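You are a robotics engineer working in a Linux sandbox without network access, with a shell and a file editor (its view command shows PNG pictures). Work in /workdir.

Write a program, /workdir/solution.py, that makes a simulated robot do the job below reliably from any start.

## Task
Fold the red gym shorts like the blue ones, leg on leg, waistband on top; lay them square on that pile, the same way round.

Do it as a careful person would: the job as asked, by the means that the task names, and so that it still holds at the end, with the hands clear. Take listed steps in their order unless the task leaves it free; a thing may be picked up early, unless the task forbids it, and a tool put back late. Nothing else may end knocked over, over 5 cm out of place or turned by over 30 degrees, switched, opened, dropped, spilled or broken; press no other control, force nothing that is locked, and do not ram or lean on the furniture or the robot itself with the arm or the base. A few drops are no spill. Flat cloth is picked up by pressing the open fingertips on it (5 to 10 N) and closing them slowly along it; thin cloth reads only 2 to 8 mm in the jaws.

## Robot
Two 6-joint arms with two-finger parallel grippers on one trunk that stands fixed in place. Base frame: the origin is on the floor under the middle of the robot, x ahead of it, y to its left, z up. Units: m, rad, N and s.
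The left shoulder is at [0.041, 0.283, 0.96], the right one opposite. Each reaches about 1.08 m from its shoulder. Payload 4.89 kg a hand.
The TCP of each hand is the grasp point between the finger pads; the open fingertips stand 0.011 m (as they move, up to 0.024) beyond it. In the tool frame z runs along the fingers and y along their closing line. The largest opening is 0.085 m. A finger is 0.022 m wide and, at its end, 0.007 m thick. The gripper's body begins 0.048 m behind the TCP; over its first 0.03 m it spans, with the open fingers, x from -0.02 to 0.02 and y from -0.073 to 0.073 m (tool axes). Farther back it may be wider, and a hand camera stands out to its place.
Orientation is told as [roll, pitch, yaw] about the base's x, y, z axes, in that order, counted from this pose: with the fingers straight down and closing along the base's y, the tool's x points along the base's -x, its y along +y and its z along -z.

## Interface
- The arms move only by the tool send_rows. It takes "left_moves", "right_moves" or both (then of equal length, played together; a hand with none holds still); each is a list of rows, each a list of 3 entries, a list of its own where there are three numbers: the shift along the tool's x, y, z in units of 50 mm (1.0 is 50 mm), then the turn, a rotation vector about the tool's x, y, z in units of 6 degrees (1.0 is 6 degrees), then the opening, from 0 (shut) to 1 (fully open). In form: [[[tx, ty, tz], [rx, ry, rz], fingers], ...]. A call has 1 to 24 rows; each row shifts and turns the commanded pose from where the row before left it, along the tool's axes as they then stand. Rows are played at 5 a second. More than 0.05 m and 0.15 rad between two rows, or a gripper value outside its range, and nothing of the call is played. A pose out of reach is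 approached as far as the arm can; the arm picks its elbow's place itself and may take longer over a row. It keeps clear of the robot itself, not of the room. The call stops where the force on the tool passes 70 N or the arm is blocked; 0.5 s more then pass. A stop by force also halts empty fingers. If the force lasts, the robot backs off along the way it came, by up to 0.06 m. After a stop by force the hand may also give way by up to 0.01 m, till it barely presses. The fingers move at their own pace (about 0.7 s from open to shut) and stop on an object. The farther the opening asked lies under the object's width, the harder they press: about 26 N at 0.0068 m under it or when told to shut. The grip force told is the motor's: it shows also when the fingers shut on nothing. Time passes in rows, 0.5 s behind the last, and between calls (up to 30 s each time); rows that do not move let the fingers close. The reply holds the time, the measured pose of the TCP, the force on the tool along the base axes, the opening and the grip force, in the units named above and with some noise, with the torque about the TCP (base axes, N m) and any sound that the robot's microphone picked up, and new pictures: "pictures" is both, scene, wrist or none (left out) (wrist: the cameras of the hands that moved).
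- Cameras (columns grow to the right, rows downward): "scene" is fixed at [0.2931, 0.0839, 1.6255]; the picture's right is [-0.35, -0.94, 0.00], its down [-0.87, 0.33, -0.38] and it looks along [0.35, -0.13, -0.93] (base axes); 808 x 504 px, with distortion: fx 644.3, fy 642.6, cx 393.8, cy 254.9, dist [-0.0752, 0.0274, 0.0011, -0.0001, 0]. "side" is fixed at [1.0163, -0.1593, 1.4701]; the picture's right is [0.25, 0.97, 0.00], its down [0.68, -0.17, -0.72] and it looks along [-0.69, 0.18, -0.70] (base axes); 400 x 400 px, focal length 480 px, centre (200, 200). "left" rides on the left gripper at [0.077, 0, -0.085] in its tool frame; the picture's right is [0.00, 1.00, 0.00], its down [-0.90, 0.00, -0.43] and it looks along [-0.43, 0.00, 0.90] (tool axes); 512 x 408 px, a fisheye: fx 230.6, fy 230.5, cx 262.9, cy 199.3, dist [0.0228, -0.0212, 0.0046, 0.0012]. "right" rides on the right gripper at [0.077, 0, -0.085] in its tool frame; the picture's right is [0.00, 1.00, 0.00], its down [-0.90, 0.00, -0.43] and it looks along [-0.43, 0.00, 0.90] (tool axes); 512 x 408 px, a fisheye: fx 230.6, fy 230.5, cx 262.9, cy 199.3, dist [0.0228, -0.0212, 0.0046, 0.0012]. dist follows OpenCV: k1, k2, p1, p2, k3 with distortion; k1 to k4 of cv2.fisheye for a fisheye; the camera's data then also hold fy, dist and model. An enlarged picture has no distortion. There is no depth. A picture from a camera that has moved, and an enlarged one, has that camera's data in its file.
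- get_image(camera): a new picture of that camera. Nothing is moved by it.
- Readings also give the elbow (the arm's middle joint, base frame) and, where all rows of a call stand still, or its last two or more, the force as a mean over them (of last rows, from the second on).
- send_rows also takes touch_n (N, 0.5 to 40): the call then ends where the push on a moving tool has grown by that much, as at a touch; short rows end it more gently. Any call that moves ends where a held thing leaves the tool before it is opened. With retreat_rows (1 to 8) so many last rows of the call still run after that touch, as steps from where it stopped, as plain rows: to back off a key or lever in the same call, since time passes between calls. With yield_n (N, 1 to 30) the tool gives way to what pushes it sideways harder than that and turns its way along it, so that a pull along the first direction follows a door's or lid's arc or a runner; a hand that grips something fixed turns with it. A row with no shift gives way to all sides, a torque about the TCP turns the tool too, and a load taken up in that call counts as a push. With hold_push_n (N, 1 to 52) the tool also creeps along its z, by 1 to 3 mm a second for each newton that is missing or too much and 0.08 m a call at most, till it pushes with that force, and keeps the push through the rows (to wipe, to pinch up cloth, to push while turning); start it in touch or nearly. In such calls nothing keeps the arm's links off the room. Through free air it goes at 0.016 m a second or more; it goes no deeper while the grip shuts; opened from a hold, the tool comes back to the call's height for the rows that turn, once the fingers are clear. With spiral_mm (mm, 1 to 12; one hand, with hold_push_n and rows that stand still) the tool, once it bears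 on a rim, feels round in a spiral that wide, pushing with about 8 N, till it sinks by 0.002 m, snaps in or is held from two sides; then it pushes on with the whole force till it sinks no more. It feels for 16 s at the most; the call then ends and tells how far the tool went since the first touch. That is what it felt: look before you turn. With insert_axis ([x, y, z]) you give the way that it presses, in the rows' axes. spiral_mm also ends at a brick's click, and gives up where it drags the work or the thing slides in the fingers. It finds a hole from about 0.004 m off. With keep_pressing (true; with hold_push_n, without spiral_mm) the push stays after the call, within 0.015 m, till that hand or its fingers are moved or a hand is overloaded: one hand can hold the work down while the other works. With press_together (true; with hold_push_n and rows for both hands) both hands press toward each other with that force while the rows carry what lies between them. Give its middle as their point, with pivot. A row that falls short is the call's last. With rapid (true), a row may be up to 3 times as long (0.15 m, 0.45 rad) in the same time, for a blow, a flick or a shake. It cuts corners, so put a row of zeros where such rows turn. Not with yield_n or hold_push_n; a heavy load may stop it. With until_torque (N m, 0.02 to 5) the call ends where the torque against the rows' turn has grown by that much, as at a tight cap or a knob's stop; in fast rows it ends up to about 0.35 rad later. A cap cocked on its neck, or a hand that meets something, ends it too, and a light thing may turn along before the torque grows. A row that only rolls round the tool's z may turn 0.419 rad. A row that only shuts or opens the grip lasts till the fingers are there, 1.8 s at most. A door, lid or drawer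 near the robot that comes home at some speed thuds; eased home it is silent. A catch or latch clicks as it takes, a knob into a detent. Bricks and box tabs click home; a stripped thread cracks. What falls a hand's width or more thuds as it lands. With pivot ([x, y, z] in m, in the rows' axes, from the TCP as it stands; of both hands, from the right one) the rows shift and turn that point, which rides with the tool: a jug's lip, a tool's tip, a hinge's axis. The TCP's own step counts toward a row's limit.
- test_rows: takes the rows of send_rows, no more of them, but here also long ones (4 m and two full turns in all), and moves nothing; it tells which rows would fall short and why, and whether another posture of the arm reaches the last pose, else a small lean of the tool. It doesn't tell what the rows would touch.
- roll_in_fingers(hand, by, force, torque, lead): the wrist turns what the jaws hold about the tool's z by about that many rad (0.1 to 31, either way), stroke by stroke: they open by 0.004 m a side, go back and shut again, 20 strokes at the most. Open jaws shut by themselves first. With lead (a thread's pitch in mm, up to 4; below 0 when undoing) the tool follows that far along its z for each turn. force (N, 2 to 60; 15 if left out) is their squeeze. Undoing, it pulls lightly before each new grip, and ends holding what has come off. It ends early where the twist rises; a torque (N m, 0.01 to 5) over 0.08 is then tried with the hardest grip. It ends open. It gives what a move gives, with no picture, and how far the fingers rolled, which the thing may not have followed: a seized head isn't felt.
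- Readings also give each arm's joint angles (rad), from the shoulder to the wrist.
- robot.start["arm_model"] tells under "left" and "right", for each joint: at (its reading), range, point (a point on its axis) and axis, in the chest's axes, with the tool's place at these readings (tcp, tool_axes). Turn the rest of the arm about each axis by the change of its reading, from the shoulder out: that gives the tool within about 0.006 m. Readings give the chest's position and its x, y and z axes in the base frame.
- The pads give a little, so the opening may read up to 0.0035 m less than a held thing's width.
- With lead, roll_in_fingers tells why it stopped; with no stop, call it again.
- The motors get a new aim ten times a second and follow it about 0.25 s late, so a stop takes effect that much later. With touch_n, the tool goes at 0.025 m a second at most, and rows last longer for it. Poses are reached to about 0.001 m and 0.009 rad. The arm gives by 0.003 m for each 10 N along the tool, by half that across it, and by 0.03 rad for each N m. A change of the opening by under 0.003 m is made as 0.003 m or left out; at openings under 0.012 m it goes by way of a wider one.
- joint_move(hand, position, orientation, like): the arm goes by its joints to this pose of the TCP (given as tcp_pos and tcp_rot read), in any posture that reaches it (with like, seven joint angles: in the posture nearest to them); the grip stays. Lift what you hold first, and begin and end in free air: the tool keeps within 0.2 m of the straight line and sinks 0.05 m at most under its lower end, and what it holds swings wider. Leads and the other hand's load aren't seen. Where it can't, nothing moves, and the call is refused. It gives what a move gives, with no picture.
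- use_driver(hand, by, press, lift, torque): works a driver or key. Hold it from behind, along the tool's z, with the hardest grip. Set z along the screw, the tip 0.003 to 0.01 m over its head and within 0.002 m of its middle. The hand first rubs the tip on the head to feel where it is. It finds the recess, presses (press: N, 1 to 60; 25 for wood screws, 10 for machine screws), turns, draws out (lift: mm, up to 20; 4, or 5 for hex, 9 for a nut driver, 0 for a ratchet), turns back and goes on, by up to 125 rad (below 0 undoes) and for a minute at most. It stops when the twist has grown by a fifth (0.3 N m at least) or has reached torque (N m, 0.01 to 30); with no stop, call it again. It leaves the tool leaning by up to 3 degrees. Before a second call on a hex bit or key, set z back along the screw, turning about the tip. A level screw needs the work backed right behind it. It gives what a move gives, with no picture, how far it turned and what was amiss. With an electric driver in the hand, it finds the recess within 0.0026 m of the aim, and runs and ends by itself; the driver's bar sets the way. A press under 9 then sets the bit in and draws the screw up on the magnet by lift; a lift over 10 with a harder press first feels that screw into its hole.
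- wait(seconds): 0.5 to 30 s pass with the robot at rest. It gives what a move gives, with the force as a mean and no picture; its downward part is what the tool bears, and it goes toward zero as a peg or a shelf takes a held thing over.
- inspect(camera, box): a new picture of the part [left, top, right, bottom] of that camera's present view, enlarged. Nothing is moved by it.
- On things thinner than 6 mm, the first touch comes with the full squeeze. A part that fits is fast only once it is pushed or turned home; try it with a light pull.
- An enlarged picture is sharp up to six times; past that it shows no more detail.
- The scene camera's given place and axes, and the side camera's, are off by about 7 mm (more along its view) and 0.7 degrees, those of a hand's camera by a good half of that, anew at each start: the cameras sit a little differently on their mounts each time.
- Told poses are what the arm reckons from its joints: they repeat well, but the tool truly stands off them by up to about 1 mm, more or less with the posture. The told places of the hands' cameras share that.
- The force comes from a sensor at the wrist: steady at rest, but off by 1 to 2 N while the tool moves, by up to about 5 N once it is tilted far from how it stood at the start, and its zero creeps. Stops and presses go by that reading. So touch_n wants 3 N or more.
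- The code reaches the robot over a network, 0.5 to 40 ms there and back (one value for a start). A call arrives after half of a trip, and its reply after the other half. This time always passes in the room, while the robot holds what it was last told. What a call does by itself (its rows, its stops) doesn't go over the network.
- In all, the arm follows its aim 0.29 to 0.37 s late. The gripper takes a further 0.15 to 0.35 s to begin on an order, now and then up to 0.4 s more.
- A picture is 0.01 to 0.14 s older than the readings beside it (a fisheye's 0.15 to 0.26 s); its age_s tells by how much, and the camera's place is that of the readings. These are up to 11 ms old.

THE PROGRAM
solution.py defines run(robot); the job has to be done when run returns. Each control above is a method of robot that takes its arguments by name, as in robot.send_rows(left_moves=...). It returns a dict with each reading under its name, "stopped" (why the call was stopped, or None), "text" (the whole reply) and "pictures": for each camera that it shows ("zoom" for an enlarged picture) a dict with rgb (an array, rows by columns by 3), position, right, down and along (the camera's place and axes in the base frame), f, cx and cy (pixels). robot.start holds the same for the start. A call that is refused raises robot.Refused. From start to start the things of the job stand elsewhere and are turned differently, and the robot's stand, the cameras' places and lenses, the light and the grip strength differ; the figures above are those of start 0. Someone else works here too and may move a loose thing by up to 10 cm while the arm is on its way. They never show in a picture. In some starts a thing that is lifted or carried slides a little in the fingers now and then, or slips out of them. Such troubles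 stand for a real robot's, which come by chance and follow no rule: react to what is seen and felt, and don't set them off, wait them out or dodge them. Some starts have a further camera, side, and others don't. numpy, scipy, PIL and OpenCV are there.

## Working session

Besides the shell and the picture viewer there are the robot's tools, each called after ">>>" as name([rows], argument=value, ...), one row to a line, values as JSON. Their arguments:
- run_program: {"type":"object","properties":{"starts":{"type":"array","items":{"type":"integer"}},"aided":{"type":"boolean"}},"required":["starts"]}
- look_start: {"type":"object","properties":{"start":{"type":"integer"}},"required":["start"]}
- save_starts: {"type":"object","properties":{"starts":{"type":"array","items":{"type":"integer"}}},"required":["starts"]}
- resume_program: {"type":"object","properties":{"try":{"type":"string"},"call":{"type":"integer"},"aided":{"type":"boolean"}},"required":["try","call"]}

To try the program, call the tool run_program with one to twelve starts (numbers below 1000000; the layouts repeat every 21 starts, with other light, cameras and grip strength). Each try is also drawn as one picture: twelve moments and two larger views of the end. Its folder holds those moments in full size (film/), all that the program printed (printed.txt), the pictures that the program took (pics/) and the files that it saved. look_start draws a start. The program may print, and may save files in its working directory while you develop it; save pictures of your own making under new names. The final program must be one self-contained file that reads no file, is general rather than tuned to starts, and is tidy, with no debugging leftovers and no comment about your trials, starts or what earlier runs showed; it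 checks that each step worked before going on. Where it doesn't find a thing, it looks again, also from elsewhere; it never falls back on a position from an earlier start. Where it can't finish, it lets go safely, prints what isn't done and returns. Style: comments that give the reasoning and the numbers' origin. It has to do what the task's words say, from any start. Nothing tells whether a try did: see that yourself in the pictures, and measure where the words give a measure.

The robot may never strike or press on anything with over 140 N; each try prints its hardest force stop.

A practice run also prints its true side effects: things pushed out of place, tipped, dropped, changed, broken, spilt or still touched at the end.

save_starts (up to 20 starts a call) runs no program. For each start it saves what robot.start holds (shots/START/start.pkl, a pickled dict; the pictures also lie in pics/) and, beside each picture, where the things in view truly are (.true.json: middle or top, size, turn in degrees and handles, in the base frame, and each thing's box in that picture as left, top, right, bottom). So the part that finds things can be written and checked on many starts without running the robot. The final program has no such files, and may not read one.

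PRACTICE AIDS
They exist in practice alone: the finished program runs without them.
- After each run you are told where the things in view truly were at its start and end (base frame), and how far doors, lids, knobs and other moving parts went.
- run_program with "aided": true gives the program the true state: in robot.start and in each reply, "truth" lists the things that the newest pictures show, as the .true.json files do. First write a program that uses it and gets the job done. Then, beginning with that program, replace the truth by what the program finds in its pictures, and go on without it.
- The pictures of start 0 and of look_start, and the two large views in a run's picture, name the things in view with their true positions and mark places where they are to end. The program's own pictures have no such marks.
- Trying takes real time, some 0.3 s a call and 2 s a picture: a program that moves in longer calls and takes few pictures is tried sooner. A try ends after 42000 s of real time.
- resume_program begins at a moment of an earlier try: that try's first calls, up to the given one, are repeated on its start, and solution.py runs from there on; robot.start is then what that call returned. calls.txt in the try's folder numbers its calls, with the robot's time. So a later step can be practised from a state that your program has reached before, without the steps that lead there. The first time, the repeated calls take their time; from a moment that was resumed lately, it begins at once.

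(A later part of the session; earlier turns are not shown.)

View /workdir/pics/a.png

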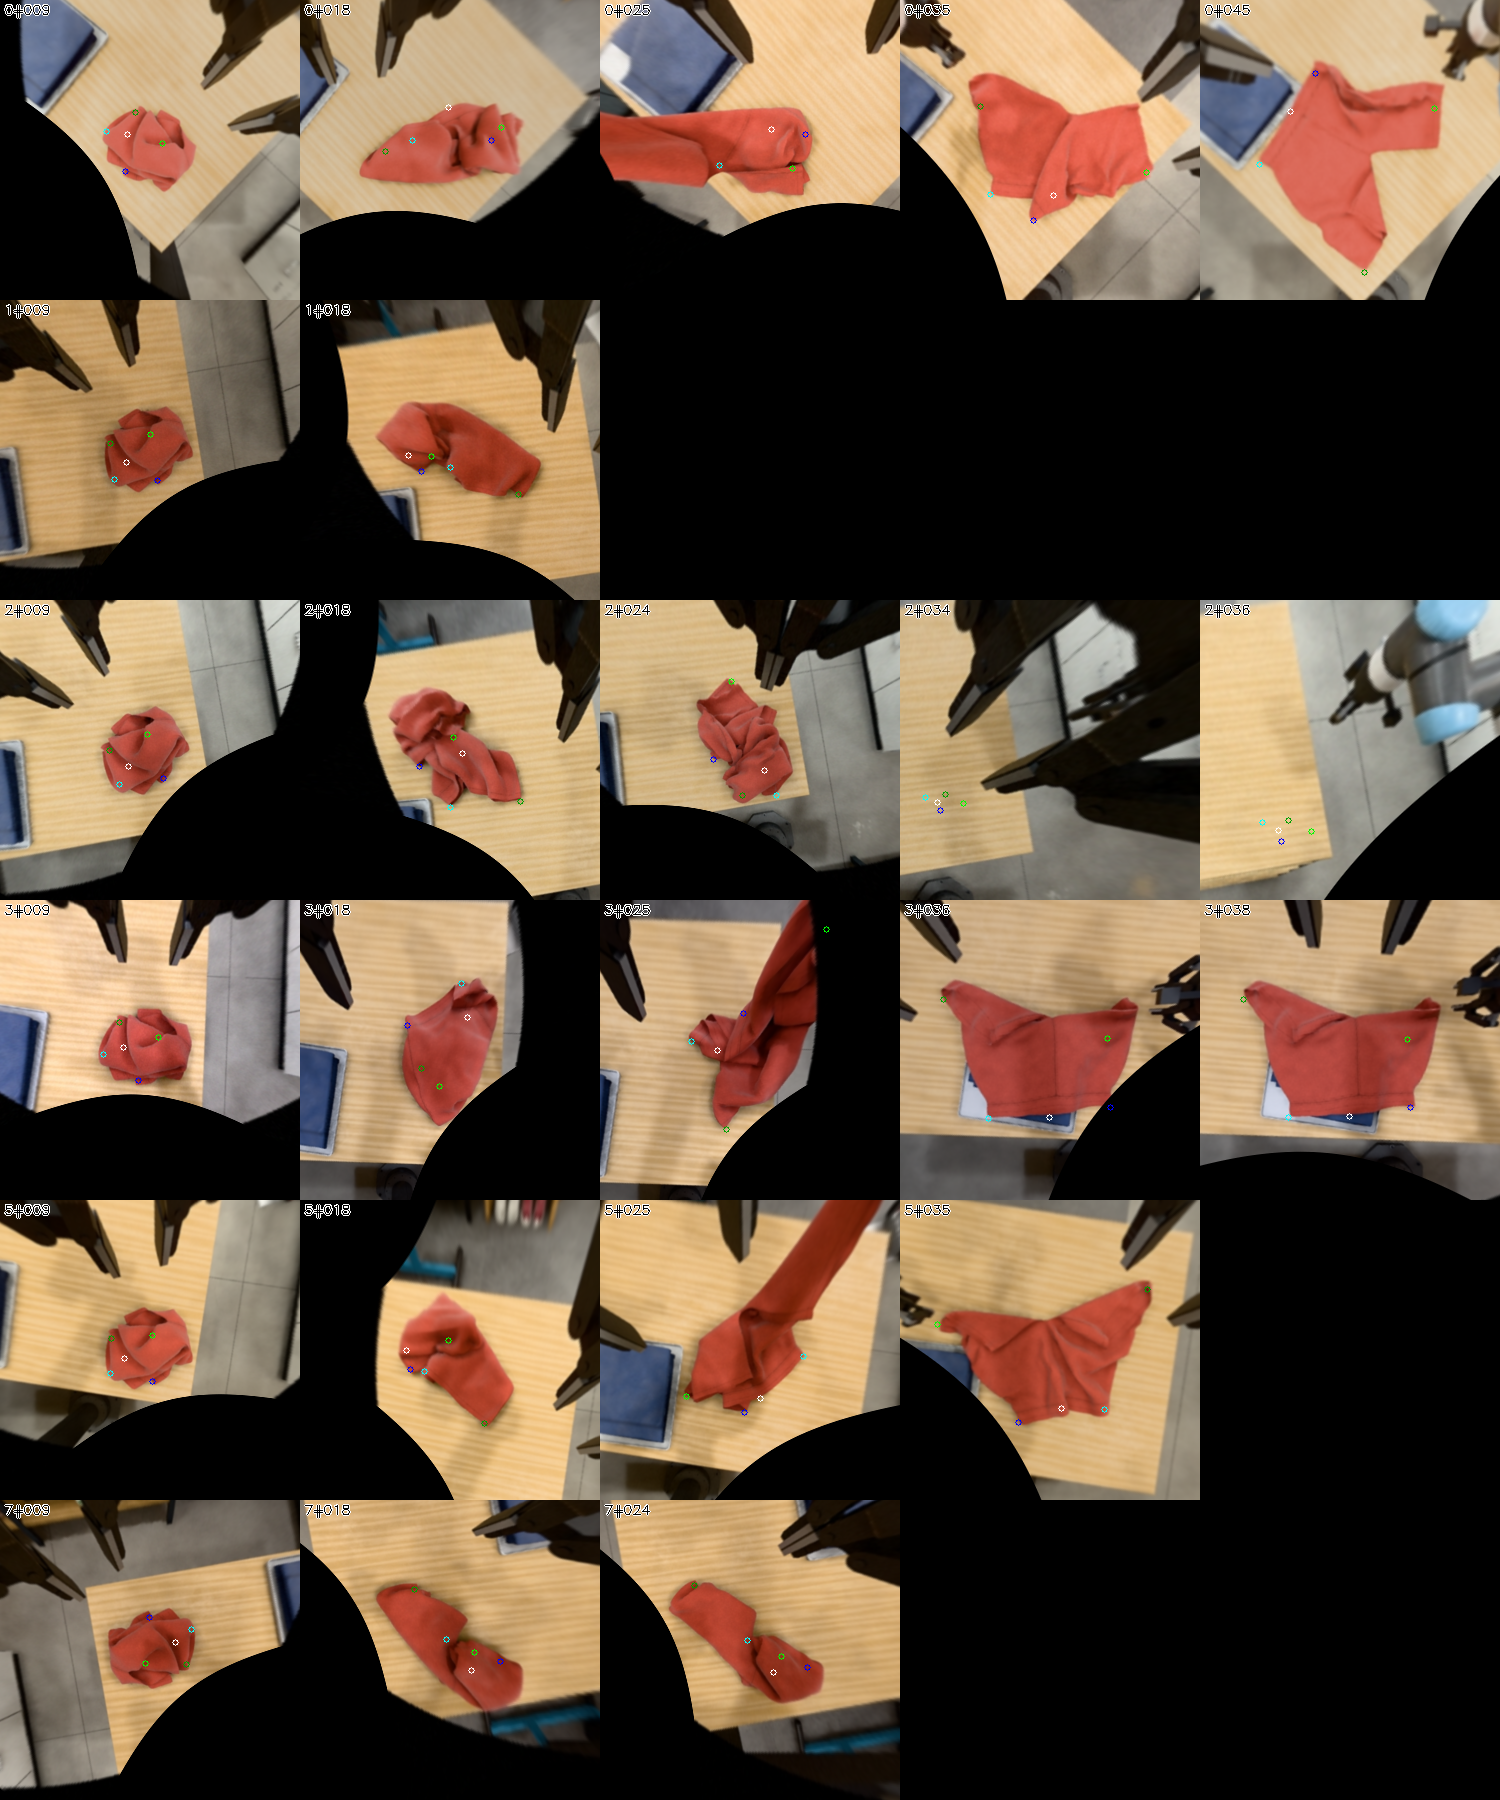

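View /workdir/pics/b.png

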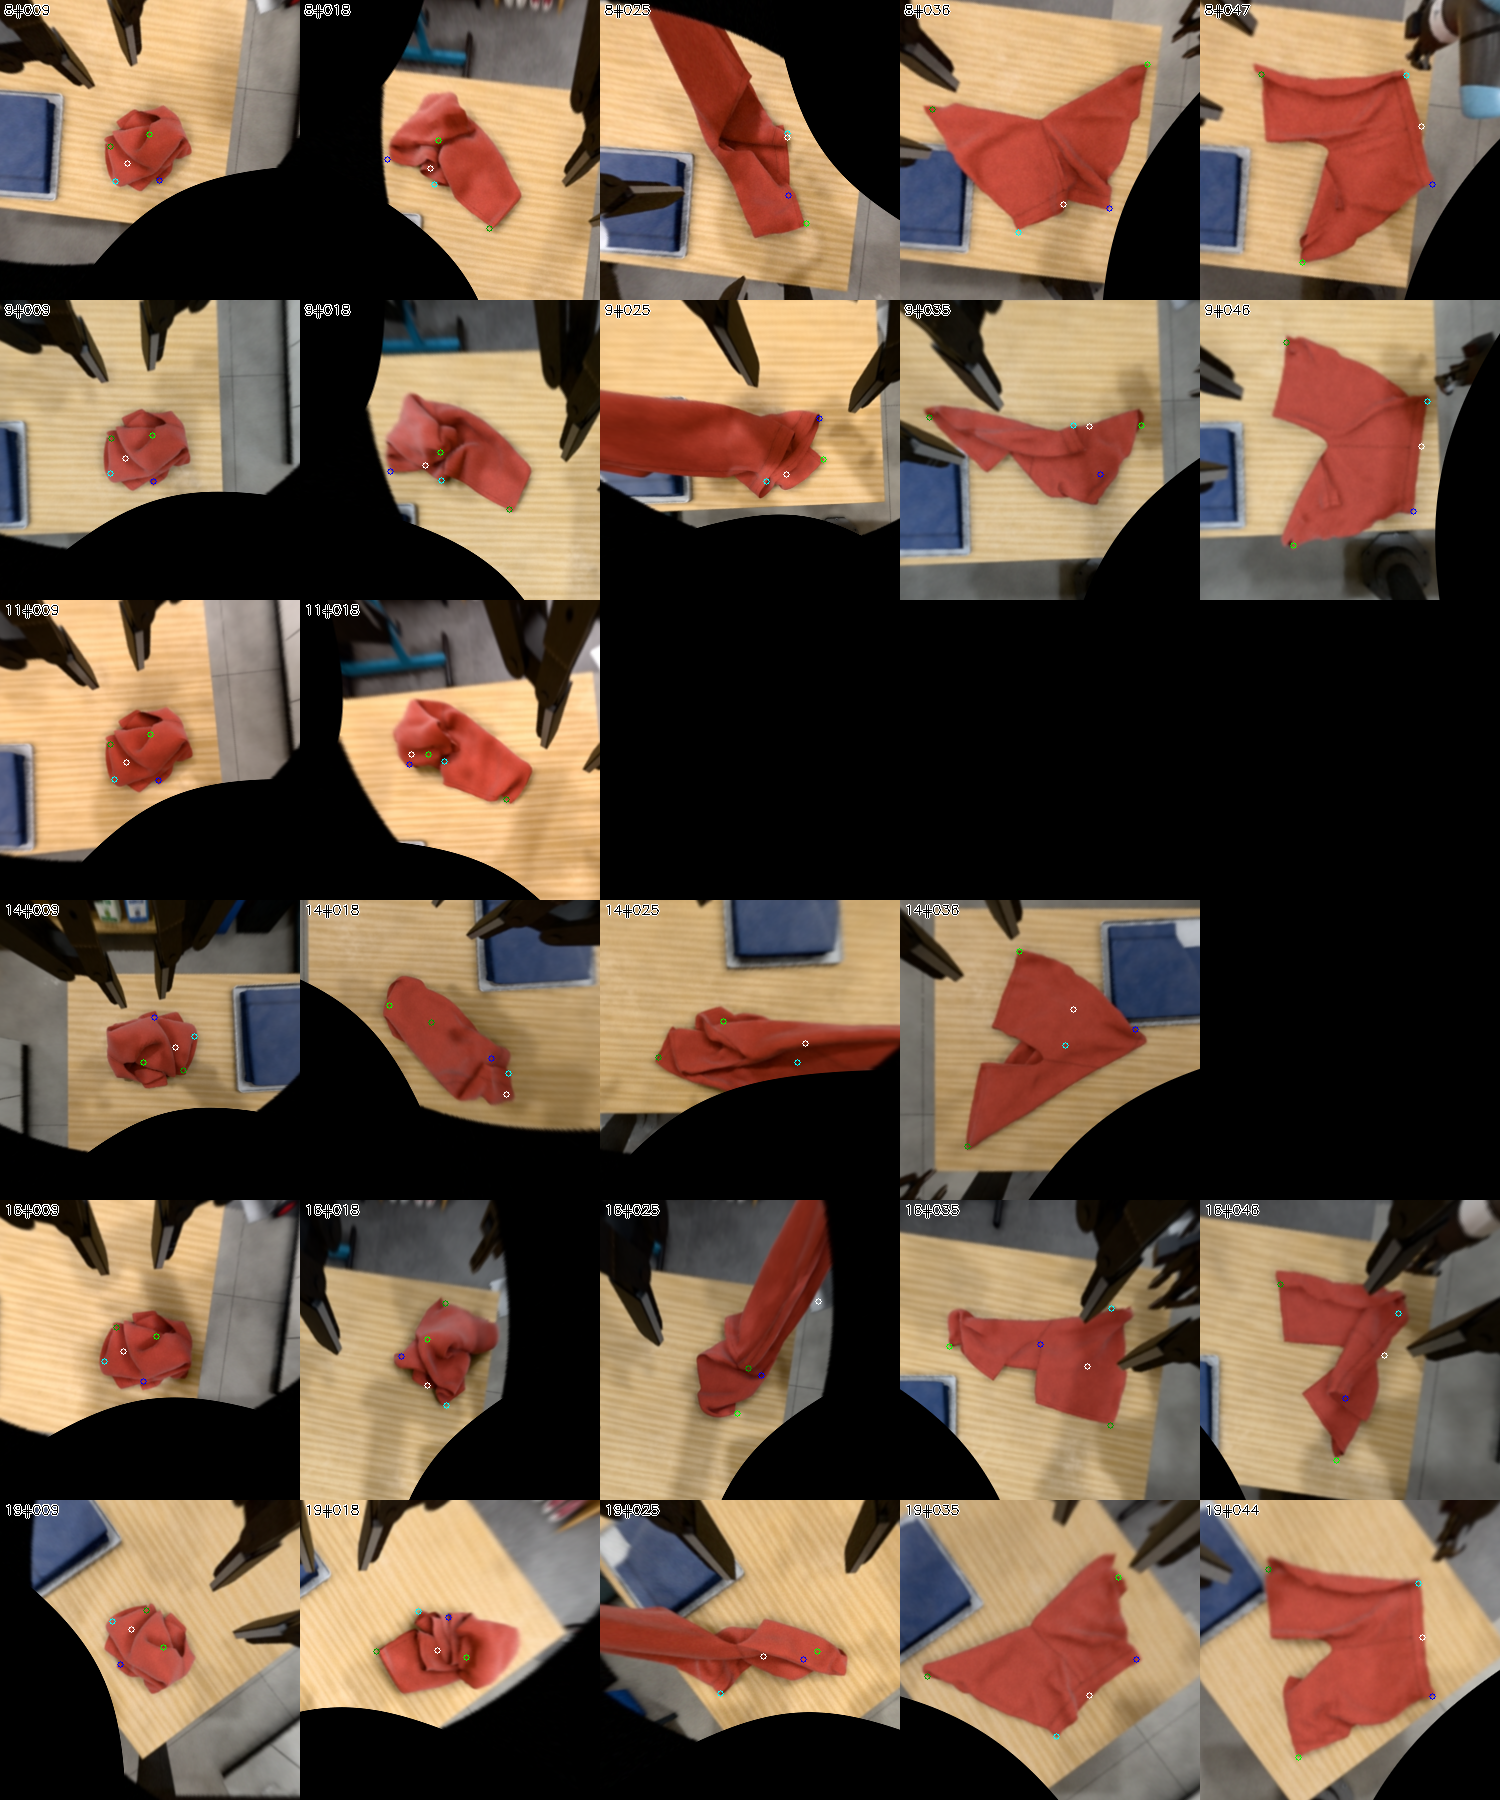

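```bash
cd /workdir && ls && ls runs && wc -l src/*.py dev/*.py && cat src/a_base.py
```

```text
dev
pics
runs
shots
solution.py
src
start0
003_start1
004_start16
006_start16
006_start37
006_start58
006_start79
007_start0
007_start1
007_start11
007_start14
007_start17
007_start19
007_start2
007_start20
007_start5
007_start7
007_start8
007_start9
008_start0
008_start1
008_start11
008_start14
008_start16
008_start19
008_start2
008_start3
008_start5
008_start7
008_start8
008_start9
  338 src/a_base.py
  222 src/b_bench.py
  110 src/c_open.py
   14 dev/e1.py
   35 dev/e2.py
    6 dev/e3.py
   25 dev/e4.py
   50 dev/fake.py
   23 dev/geo.py
   88 dev/lib0.py
   10 dev/mont.py
   36 dev/rec.py
   30 dev/sheet.py
   28 dev/t1.py
 1015 total
import cv2
import numpy as np
from scipy import ndimage
from scipy.optimize import least_squares
from scipy.spatial import cKDTree
from scipy.spatial.transform import Rotation

HANDS = ("left", "right")
OTHER = {"left": "right", "right": "left"}
SIDE = {"left": 1.0, "right": -1.0}
FINGERS_DOWN = np.diag([-1.0, 1.0, -1.0])  # the tool's axes at roll = pitch = yaw = 0
FULL_OPENING = 0.085
TIP = 0.024  # the shut fingertips stand this far beyond the TCP


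class Failed(Exception):
    """The job cannot be finished; the text says what is left undone."""


# ---------------------------------------------------------------- plane geometry

def unit(v):
    v = np.asarray(v, float)
    return v / np.maximum(np.linalg.norm(v, axis=-1, keepdims=True), 1e-9)


def norm(v):
    return np.linalg.norm(v, axis=-1)


def along(angle):
    return np.stack([np.cos(angle), np.sin(angle)], -1)


def angle_of(v):
    return np.arctan2(v[..., 1], v[..., 0])


def left_of(v):
    return np.stack([-v[..., 1], v[..., 0]], -1)


def wrap(angle, period=2 * np.pi):
    return (angle + period / 2) % period - period / 2


def placed(points, place):
    """Points of a shape (n, 2) put at one or many places (..., 3: x, y, turn)."""
    points, place = np.asarray(points, float), np.asarray(place, float)
    if points.ndim > 1:
        place = place[..., None, :]
    ex = along(place[..., 2])
    return place[..., :2] + points[..., :1] * ex + points[..., 1:] * left_of(ex)


def unplaced(points, place):
    ex = along(place[2])
    return (np.asarray(points) - place[:2]) @ np.stack([ex, left_of(ex)], -1)


def resampled(polygon, step):
    """Evenly spaced points round a closed polygon."""
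    ring = np.vstack([polygon, polygon[:1]])
    run = np.r_[0, np.cumsum(norm(np.diff(ring, axis=0)))]
    at = np.linspace(0, run[-1], max(int(run[-1] / step), 3), endpoint=False)
    return np.stack([np.interp(at, run, ring[:, k]) for k in (0, 1)], -1)


# ---------------------------------------------------------------- pictures

def project(camera, points):
    """Pixels of base-frame points in a hand's fisheye, and whether each is in clear view."""
    ray = points - camera["position"]
    x, y, z = (ray @ camera[axis] for axis in ("right", "down", "along"))
    radius = np.hypot(x, y) + 1e-12
    angle = np.arctan2(radius, z)
    k, a2 = camera["dist"], angle ** 2
    scale = angle * (1 + a2 * (k[0] + a2 * (k[1] + a2 * (k[2] + a2 * k[3])))) / radius
    u, v = x * scale * camera["f"] + camera["cx"], y * scale * camera["fy"] + camera["cy"]
    rows, columns = camera["rgb"].shape[:2]
    # The lens is black past 1.08 rad. The open fingertips enter the picture at y/z = 0.18 and
    # x/z = +-0.33; between them the view is free down to the palm, at y/z = 0.7.
    clear = (angle < 1.08) & (u > 1) & (u < columns - 2) & (v > 1) & (v < rows - 2)
    clear &= (y < 0.13 * z) | ((np.abs(x) < 0.26 * z) & (y < 0.55 * z))
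    return u, v, clear


class Grid:
    """Square cells on a level plane; cell [i, j] lies at corner + (i, j) * cell."""

    def __init__(self, middle, half_size, cell):
        half_size = np.broadcast_to(half_size, 2)
        self.corner, self.cell = np.asarray(middle) - half_size, cell
        self.shape = tuple(np.round(2 * half_size / cell).astype(int))

    def points(self):
        return self.corner + np.moveaxis(np.indices(self.shape), 0, -1) * self.cell

    def sample(self, values, points):
        index = np.moveaxis((np.asarray(points) - self.corner) / self.cell, -1, 0)
        found = ndimage.map_coordinates(values, index.reshape(2, -1), float, order=1, mode="nearest")
        return found.reshape(index.shape[1:])

    def filled(self, polygon):
        mask = np.zeros(self.shape, np.uint8)
        corners = np.round((polygon - self.corner)[:, ::-1] / self.cell * 16).astype(np.int32)
        return cv2.fillPoly(mask, [corners], 1, shift=4) > 0

    def depth(self, mask):
        """Distance from the mask's edge, positive inside."""
        inside, outside = (cv2.distanceTransform(m.astype(np.uint8), cv2.DIST_L2, 5) for m in (mask, ~mask))
        return np.where(mask, inside - 0.5, 0.5 - outside) * self.cell


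class TopView:
    """A picture redrawn as seen from straight above, true to scale at one height."""

    def __init__(self, camera, grid, height):
        self.grid, self.eye, self.height = grid, camera["position"], height
        u, v, self.clear = project(camera, np.dstack([grid.points(), np.full(grid.shape, height)]))
        smooth = cv2.GaussianBlur(camera["rgb"].astype(np.float32), (0, 0), 0.7)
        self.rgb = cv2.remap(smooth, u.astype(np.float32), v.astype(np.float32), cv2.INTER_LINEAR)

    def red(self):
        # (R - 2G + B) / R is about 0.5 on red cloth and 0 or less on wood and grey, in any light.
        r, g, b = np.moveaxis(self.rgb, -1, 0)
        return self.clear & (r - 2 * g + b > 0.2 * r + 3) & (r > 1.25 * b)

    def blue(self):
        # Navy has green nearer to red than to blue, unlike the arms' pale blue caps or teal paint.
        r, g, b = np.moveaxis(self.rgb, -1, 0)
        return self.clear & (b - r > 0.17 * b + 3) & (b - g > 0.9 * (g - r)) & (b - g > 0.12 * b)

    def yellowness(self):
        r, g, b = np.moveaxis(self.rgb, -1, 0)
        return (np.minimum(r, g) - b) / (g + 10)


class Patch:
    """The largest connected piece of a mask in a top view."""

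    def __init__(self, view, mask):
        self.view, self.grid = view, view.grid
        labels, count = ndimage.label(ndimage.binary_opening(mask))
        self.area = 0.0
        if count == 0:
            return
        self.mask = ndimage.binary_fill_holes(labels == 1 + np.argmax(np.bincount(labels.ravel())[1:]))
        self.points = self.grid.points()[self.mask]
        self.area = len(self.points) * self.grid.cell ** 2
        self.middle = self.points.mean(0)
        self.depth = self.grid.depth(self.mask)
        rim = cv2.findContours(self.mask.astype(np.uint8), cv2.RETR_EXTERNAL, cv2.CHAIN_APPROX_NONE)[0][0]
        self.outline = resampled(self.grid.corner + rim[:, 0, ::-1] * self.grid.cell, 0.004)
        hidden = ~ndimage.binary_erosion(view.clear, iterations=2)
        self.whole = not (hidden & self.mask).any()

    def inside(self, points):
        return self.grid.sample(self.depth, points)

    def inward(self, point, radius=0.04):
        """The way from a point of the outline into the patch."""
        return unit(self.points[norm(self.points - point) < radius].mean(0) - point)

    def corners(self, arm=0.035, widest=2.3):
        """Jutting corners as (point, angle between the outline's two sides), sharpest first."""
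        k = int(arm / 0.004)
        before, after = (np.roll(self.outline, s, 0) - self.outline for s in (k, -k))
        angle = (angle_of(before) - angle_of(after)) % (2 * np.pi)
        sharpest = (angle == ndimage.minimum_filter1d(angle, k + 1, mode="wrap")) & (angle < widest)
        return sorted(zip(self.outline[sharpest], angle[sharpest]), key=lambda corner: corner[1])


# ---------------------------------------------------------------- arms

def pose_at(xy, z, yaw, lean=(0.0, 0.0)):
    """A pose is x, y, z of the shut fingertips, a yaw and a lean (the level way that the fingers
    slant, as long as the slant's angle)."""
    return np.array([xy[0], xy[1], z, yaw, lean[0], lean[1]], float)


def finger_axis(lean):
    angle = norm(lean)[..., None]
    return np.concatenate([np.sinc(angle / np.pi) * lean, -np.cos(angle)], -1)


def tool_axes(pose):
    slant = np.stack([pose[..., 5], -pose[..., 4], 0 * pose[..., 4]], -1)
    spin = pose[..., 3:4] * [0, 0, 1.0]
    return (Rotation.from_rotvec(slant) * Rotation.from_rotvec(spin)).as_matrix() @ FINGERS_DOWN


class Arm:
    """Reach and shape of one arm, elbow up, from the link sizes in the robot's own model."""

    def __init__(self, hand, start):
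        model = start["arm_model"][hand]
        point, across = np.array(model["point"]), np.array(model["axis"][1])
        flat = point - np.outer(point @ across, across)
        self.foot = point[0] + start["chest position"]
        self.upper, self.fore = norm(flat[3] - flat[1]), norm(flat[4] - flat[3])
        self.offset = (point[0] - point[5]) @ across
        self.knuckle, to_tcp = np.abs(np.array(model["axis"][5:]) @ (model["tcp"] - point[5]))
        self.hand = to_tcp + TIP
        self.span = self.upper + self.fore - 0.008  # short of a straight elbow, where the joints race

    def heading(self, xy):
        return angle_of(np.asarray(xy)[..., :2] - self.foot[:2])

    def _wrist(self, pose):
        fingers = finger_axis(pose[..., 4:])
        centre = pose[..., :3] - self.hand * fingers
        out = centre[..., :2] - self.foot[:2]
        turn = angle_of(out) + np.arcsin(np.clip(self.offset / np.maximum(norm(out), 1e-6), -1, 1))
        across = np.stack([-np.sin(turn), np.cos(turn), 0 * turn], -1)
        inner = centre - self.knuckle * unit(np.cross(fingers, across))
        return inner + self.offset * across, inner, centre

    def slack(self, pose):
        """Reach to spare in a pose."""
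        return self.span - norm(self._wrist(pose)[0] - self.foot)

    def spare(self, xy, z, slant):
        """Level reach to spare at many points, with the fingers slanting outward by that angle."""
        rise = z + self.hand * np.cos(slant) - self.knuckle * np.sin(slant) - self.foot[2]
        out = np.sqrt(self.span ** 2 - rise ** 2) + self.hand * np.sin(slant) + self.knuckle * np.cos(slant)
        return np.hypot(out, self.offset) - norm(xy - self.foot[:2])

    def reaching(self, poses):
        """The poses with the fingers slanted outward just as far as it takes to reach them."""
        poses = np.array(poses, float)
        out = along(self.heading(poses))
        for _ in range(110):
            short = (self.slack(poses) < 0) & (norm(poses[..., 4:]) < 1.1)
            if not short.any():
                break
            poses[..., 4:] += 0.01 * out * short[..., None]
        return poses

    def bones(self, pose):
        """Points along the arm from the elbow to the fingers."""
        wrist, inner, centre = self._wrist(pose)
        span = np.minimum(norm(wrist - self.foot), self.upper + self.fore - 1e-4)[..., None]
        line = unit(wrist - self.foot)
        ahead = (self.upper ** 2 - self.fore ** 2 + span ** 2) / (2 * span)
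        up = unit([0, 0, 1.0] - line * line[..., 2:])
        elbow = self.foot + ahead * line + np.sqrt(np.maximum(self.upper ** 2 - ahead ** 2, 0)) * up
        links = ((elbow, wrist, 6), (inner, centre, 2), (centre, pose[..., :3], 4))
        return np.concatenate([np.linspace(a, b, n, axis=-2) for a, b, n in links], -2)


class Body:
    """Moves the two hands through poses in the base frame and keeps the latest readings."""

    def __init__(self, robot):
        self.robot, self.reading = robot, robot.start
        self.arm = {hand: Arm(hand, robot.start) for hand in HANDS}
        self.opening = {hand: FULL_OPENING for hand in HANDS}

    def axes(self, hand):
        return Rotation.from_euler("xyz", self.reading[hand + "_tcp_rot"]).as_matrix() @ FINGERS_DOWN

    def pose(self, hand):
        axes = self.axes(hand)
        position = self.reading[hand + "_tcp_pos"] + TIP * axes[:, 2]
        pose = pose_at(position, position[2], 0.0, unit(axes[:2, 2]) * np.arccos(min(-axes[2, 2], 1.0)))
        spin = FINGERS_DOWN @ tool_axes(pose).T @ axes @ FINGERS_DOWN
        pose[3] = self.wound(hand, position, angle_of(spin[:2, 0]))
        return pose

    def wound(self, hand, xy, yaw, period=2 * np.pi):
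        """That yaw as the wrist reaches it; with a period of pi, the nearer of the jaws' two ways."""
        heading = self.arm[hand].heading(xy)
        return heading + wrap(yaw - heading, period)

    def width(self, hand):
        return self.reading[hand + "_grip_width"]

    def holds(self, hand):
        """One layer of the cloth reads 1.7 mm in the shut jaws, and empty jaws read 0."""
        return self.opening[hand] == 0 and self.width(hand) > 0.0007

    def gap(self, left, right):
        """Least distance between the two arms' centre lines."""
        a, b = self.arm["left"].bones(left), self.arm["right"].bones(right)
        return norm(a[..., :, None, :] - b[..., None, :, :]).min((-1, -2))

    def send(self, rows, **options):
        self.reading = self.robot.send_rows(**{hand + "_moves": r for hand, r in rows.items()}, **options)
        return self.reading["stopped"]

    def still(self, hand, count):
        return [[[0.0] * 3, [0.0] * 3, self.opening[hand] / FULL_OPENING]] * count

    def grip(self, hands, opening):
        self.opening.update({hand: opening for hand in hands})
        self.send({hand: self.still(hand, 1) for hand in hands})

    def trace(self, ways):
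        """Close-set, reachable poses from where the hands are through their waypoints."""
        paths = {}
        for hand, way in ways.items():
            stops = np.vstack([self.pose(hand), way])
            legs = [np.linspace(a, b, 40, endpoint=False) for a, b in zip(stops, stops[1:])]
            paths[hand] = self.arm[hand].reaching(np.vstack(legs + [stops[-1:]]))
            paths[hand][0] = stops[0]
        return paths

    def move(self, ways, speed=0.22, settle=0, **options):
        """Take the hands together through their waypoints at about that speed (m/s), easing in
        and out. Returns why the move was stopped, or None."""
        rapid = speed > 0.24  # plain rows: 0.05 m and 0.15 rad each, five a second
        paths = self.trace(ways)
        effort = 1e-6
        for path in paths.values():
            step = np.diff(path, axis=0)
            effort = np.maximum(effort, norm(step[:, :3]) / (speed / 5))
            effort = np.maximum(effort, (np.abs(step[:, 3]) + norm(step[:, 4:])) / (0.3 if rapid else 0.135))
        run = np.r_[0, np.cumsum(effort)]
        shares = np.r_[0.5, np.ones(max(int(np.ceil(run[-1] - 1.3)), 0)), 0.6, 0.2]
        at = np.cumsum(shares) / shares.sum() * run[-1]
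        rows = {}
        for hand, path in paths.items():
            poses = np.vstack([path[0], np.stack([np.interp(at, run, column) for column in path.T], -1)])
            axes = tool_axes(poses)
            back = axes[:-1].transpose(0, 2, 1)
            shifts = (back @ np.diff(poses[:, :3] - TIP * axes[:, :, 2], axis=0)[..., None])[..., 0] / 0.05
            turns = Rotation.from_matrix(back @ axes[1:]).as_rotvec(degrees=True) / 6
            fingers = self.opening[hand] / FULL_OPENING
            rows[hand] = [[s.tolist(), t.tolist(), fingers] for s, t in zip(shifts, turns)]
            rows[hand] += self.still(hand, settle)
        if rapid:
            options["rapid"] = True
        for first in range(0, len(at) + settle, 24):
            stopped = self.send({hand: r[first:first + 24] for hand, r in rows.items()}, **options)
            if stopped:
                return stopped
        return None
```

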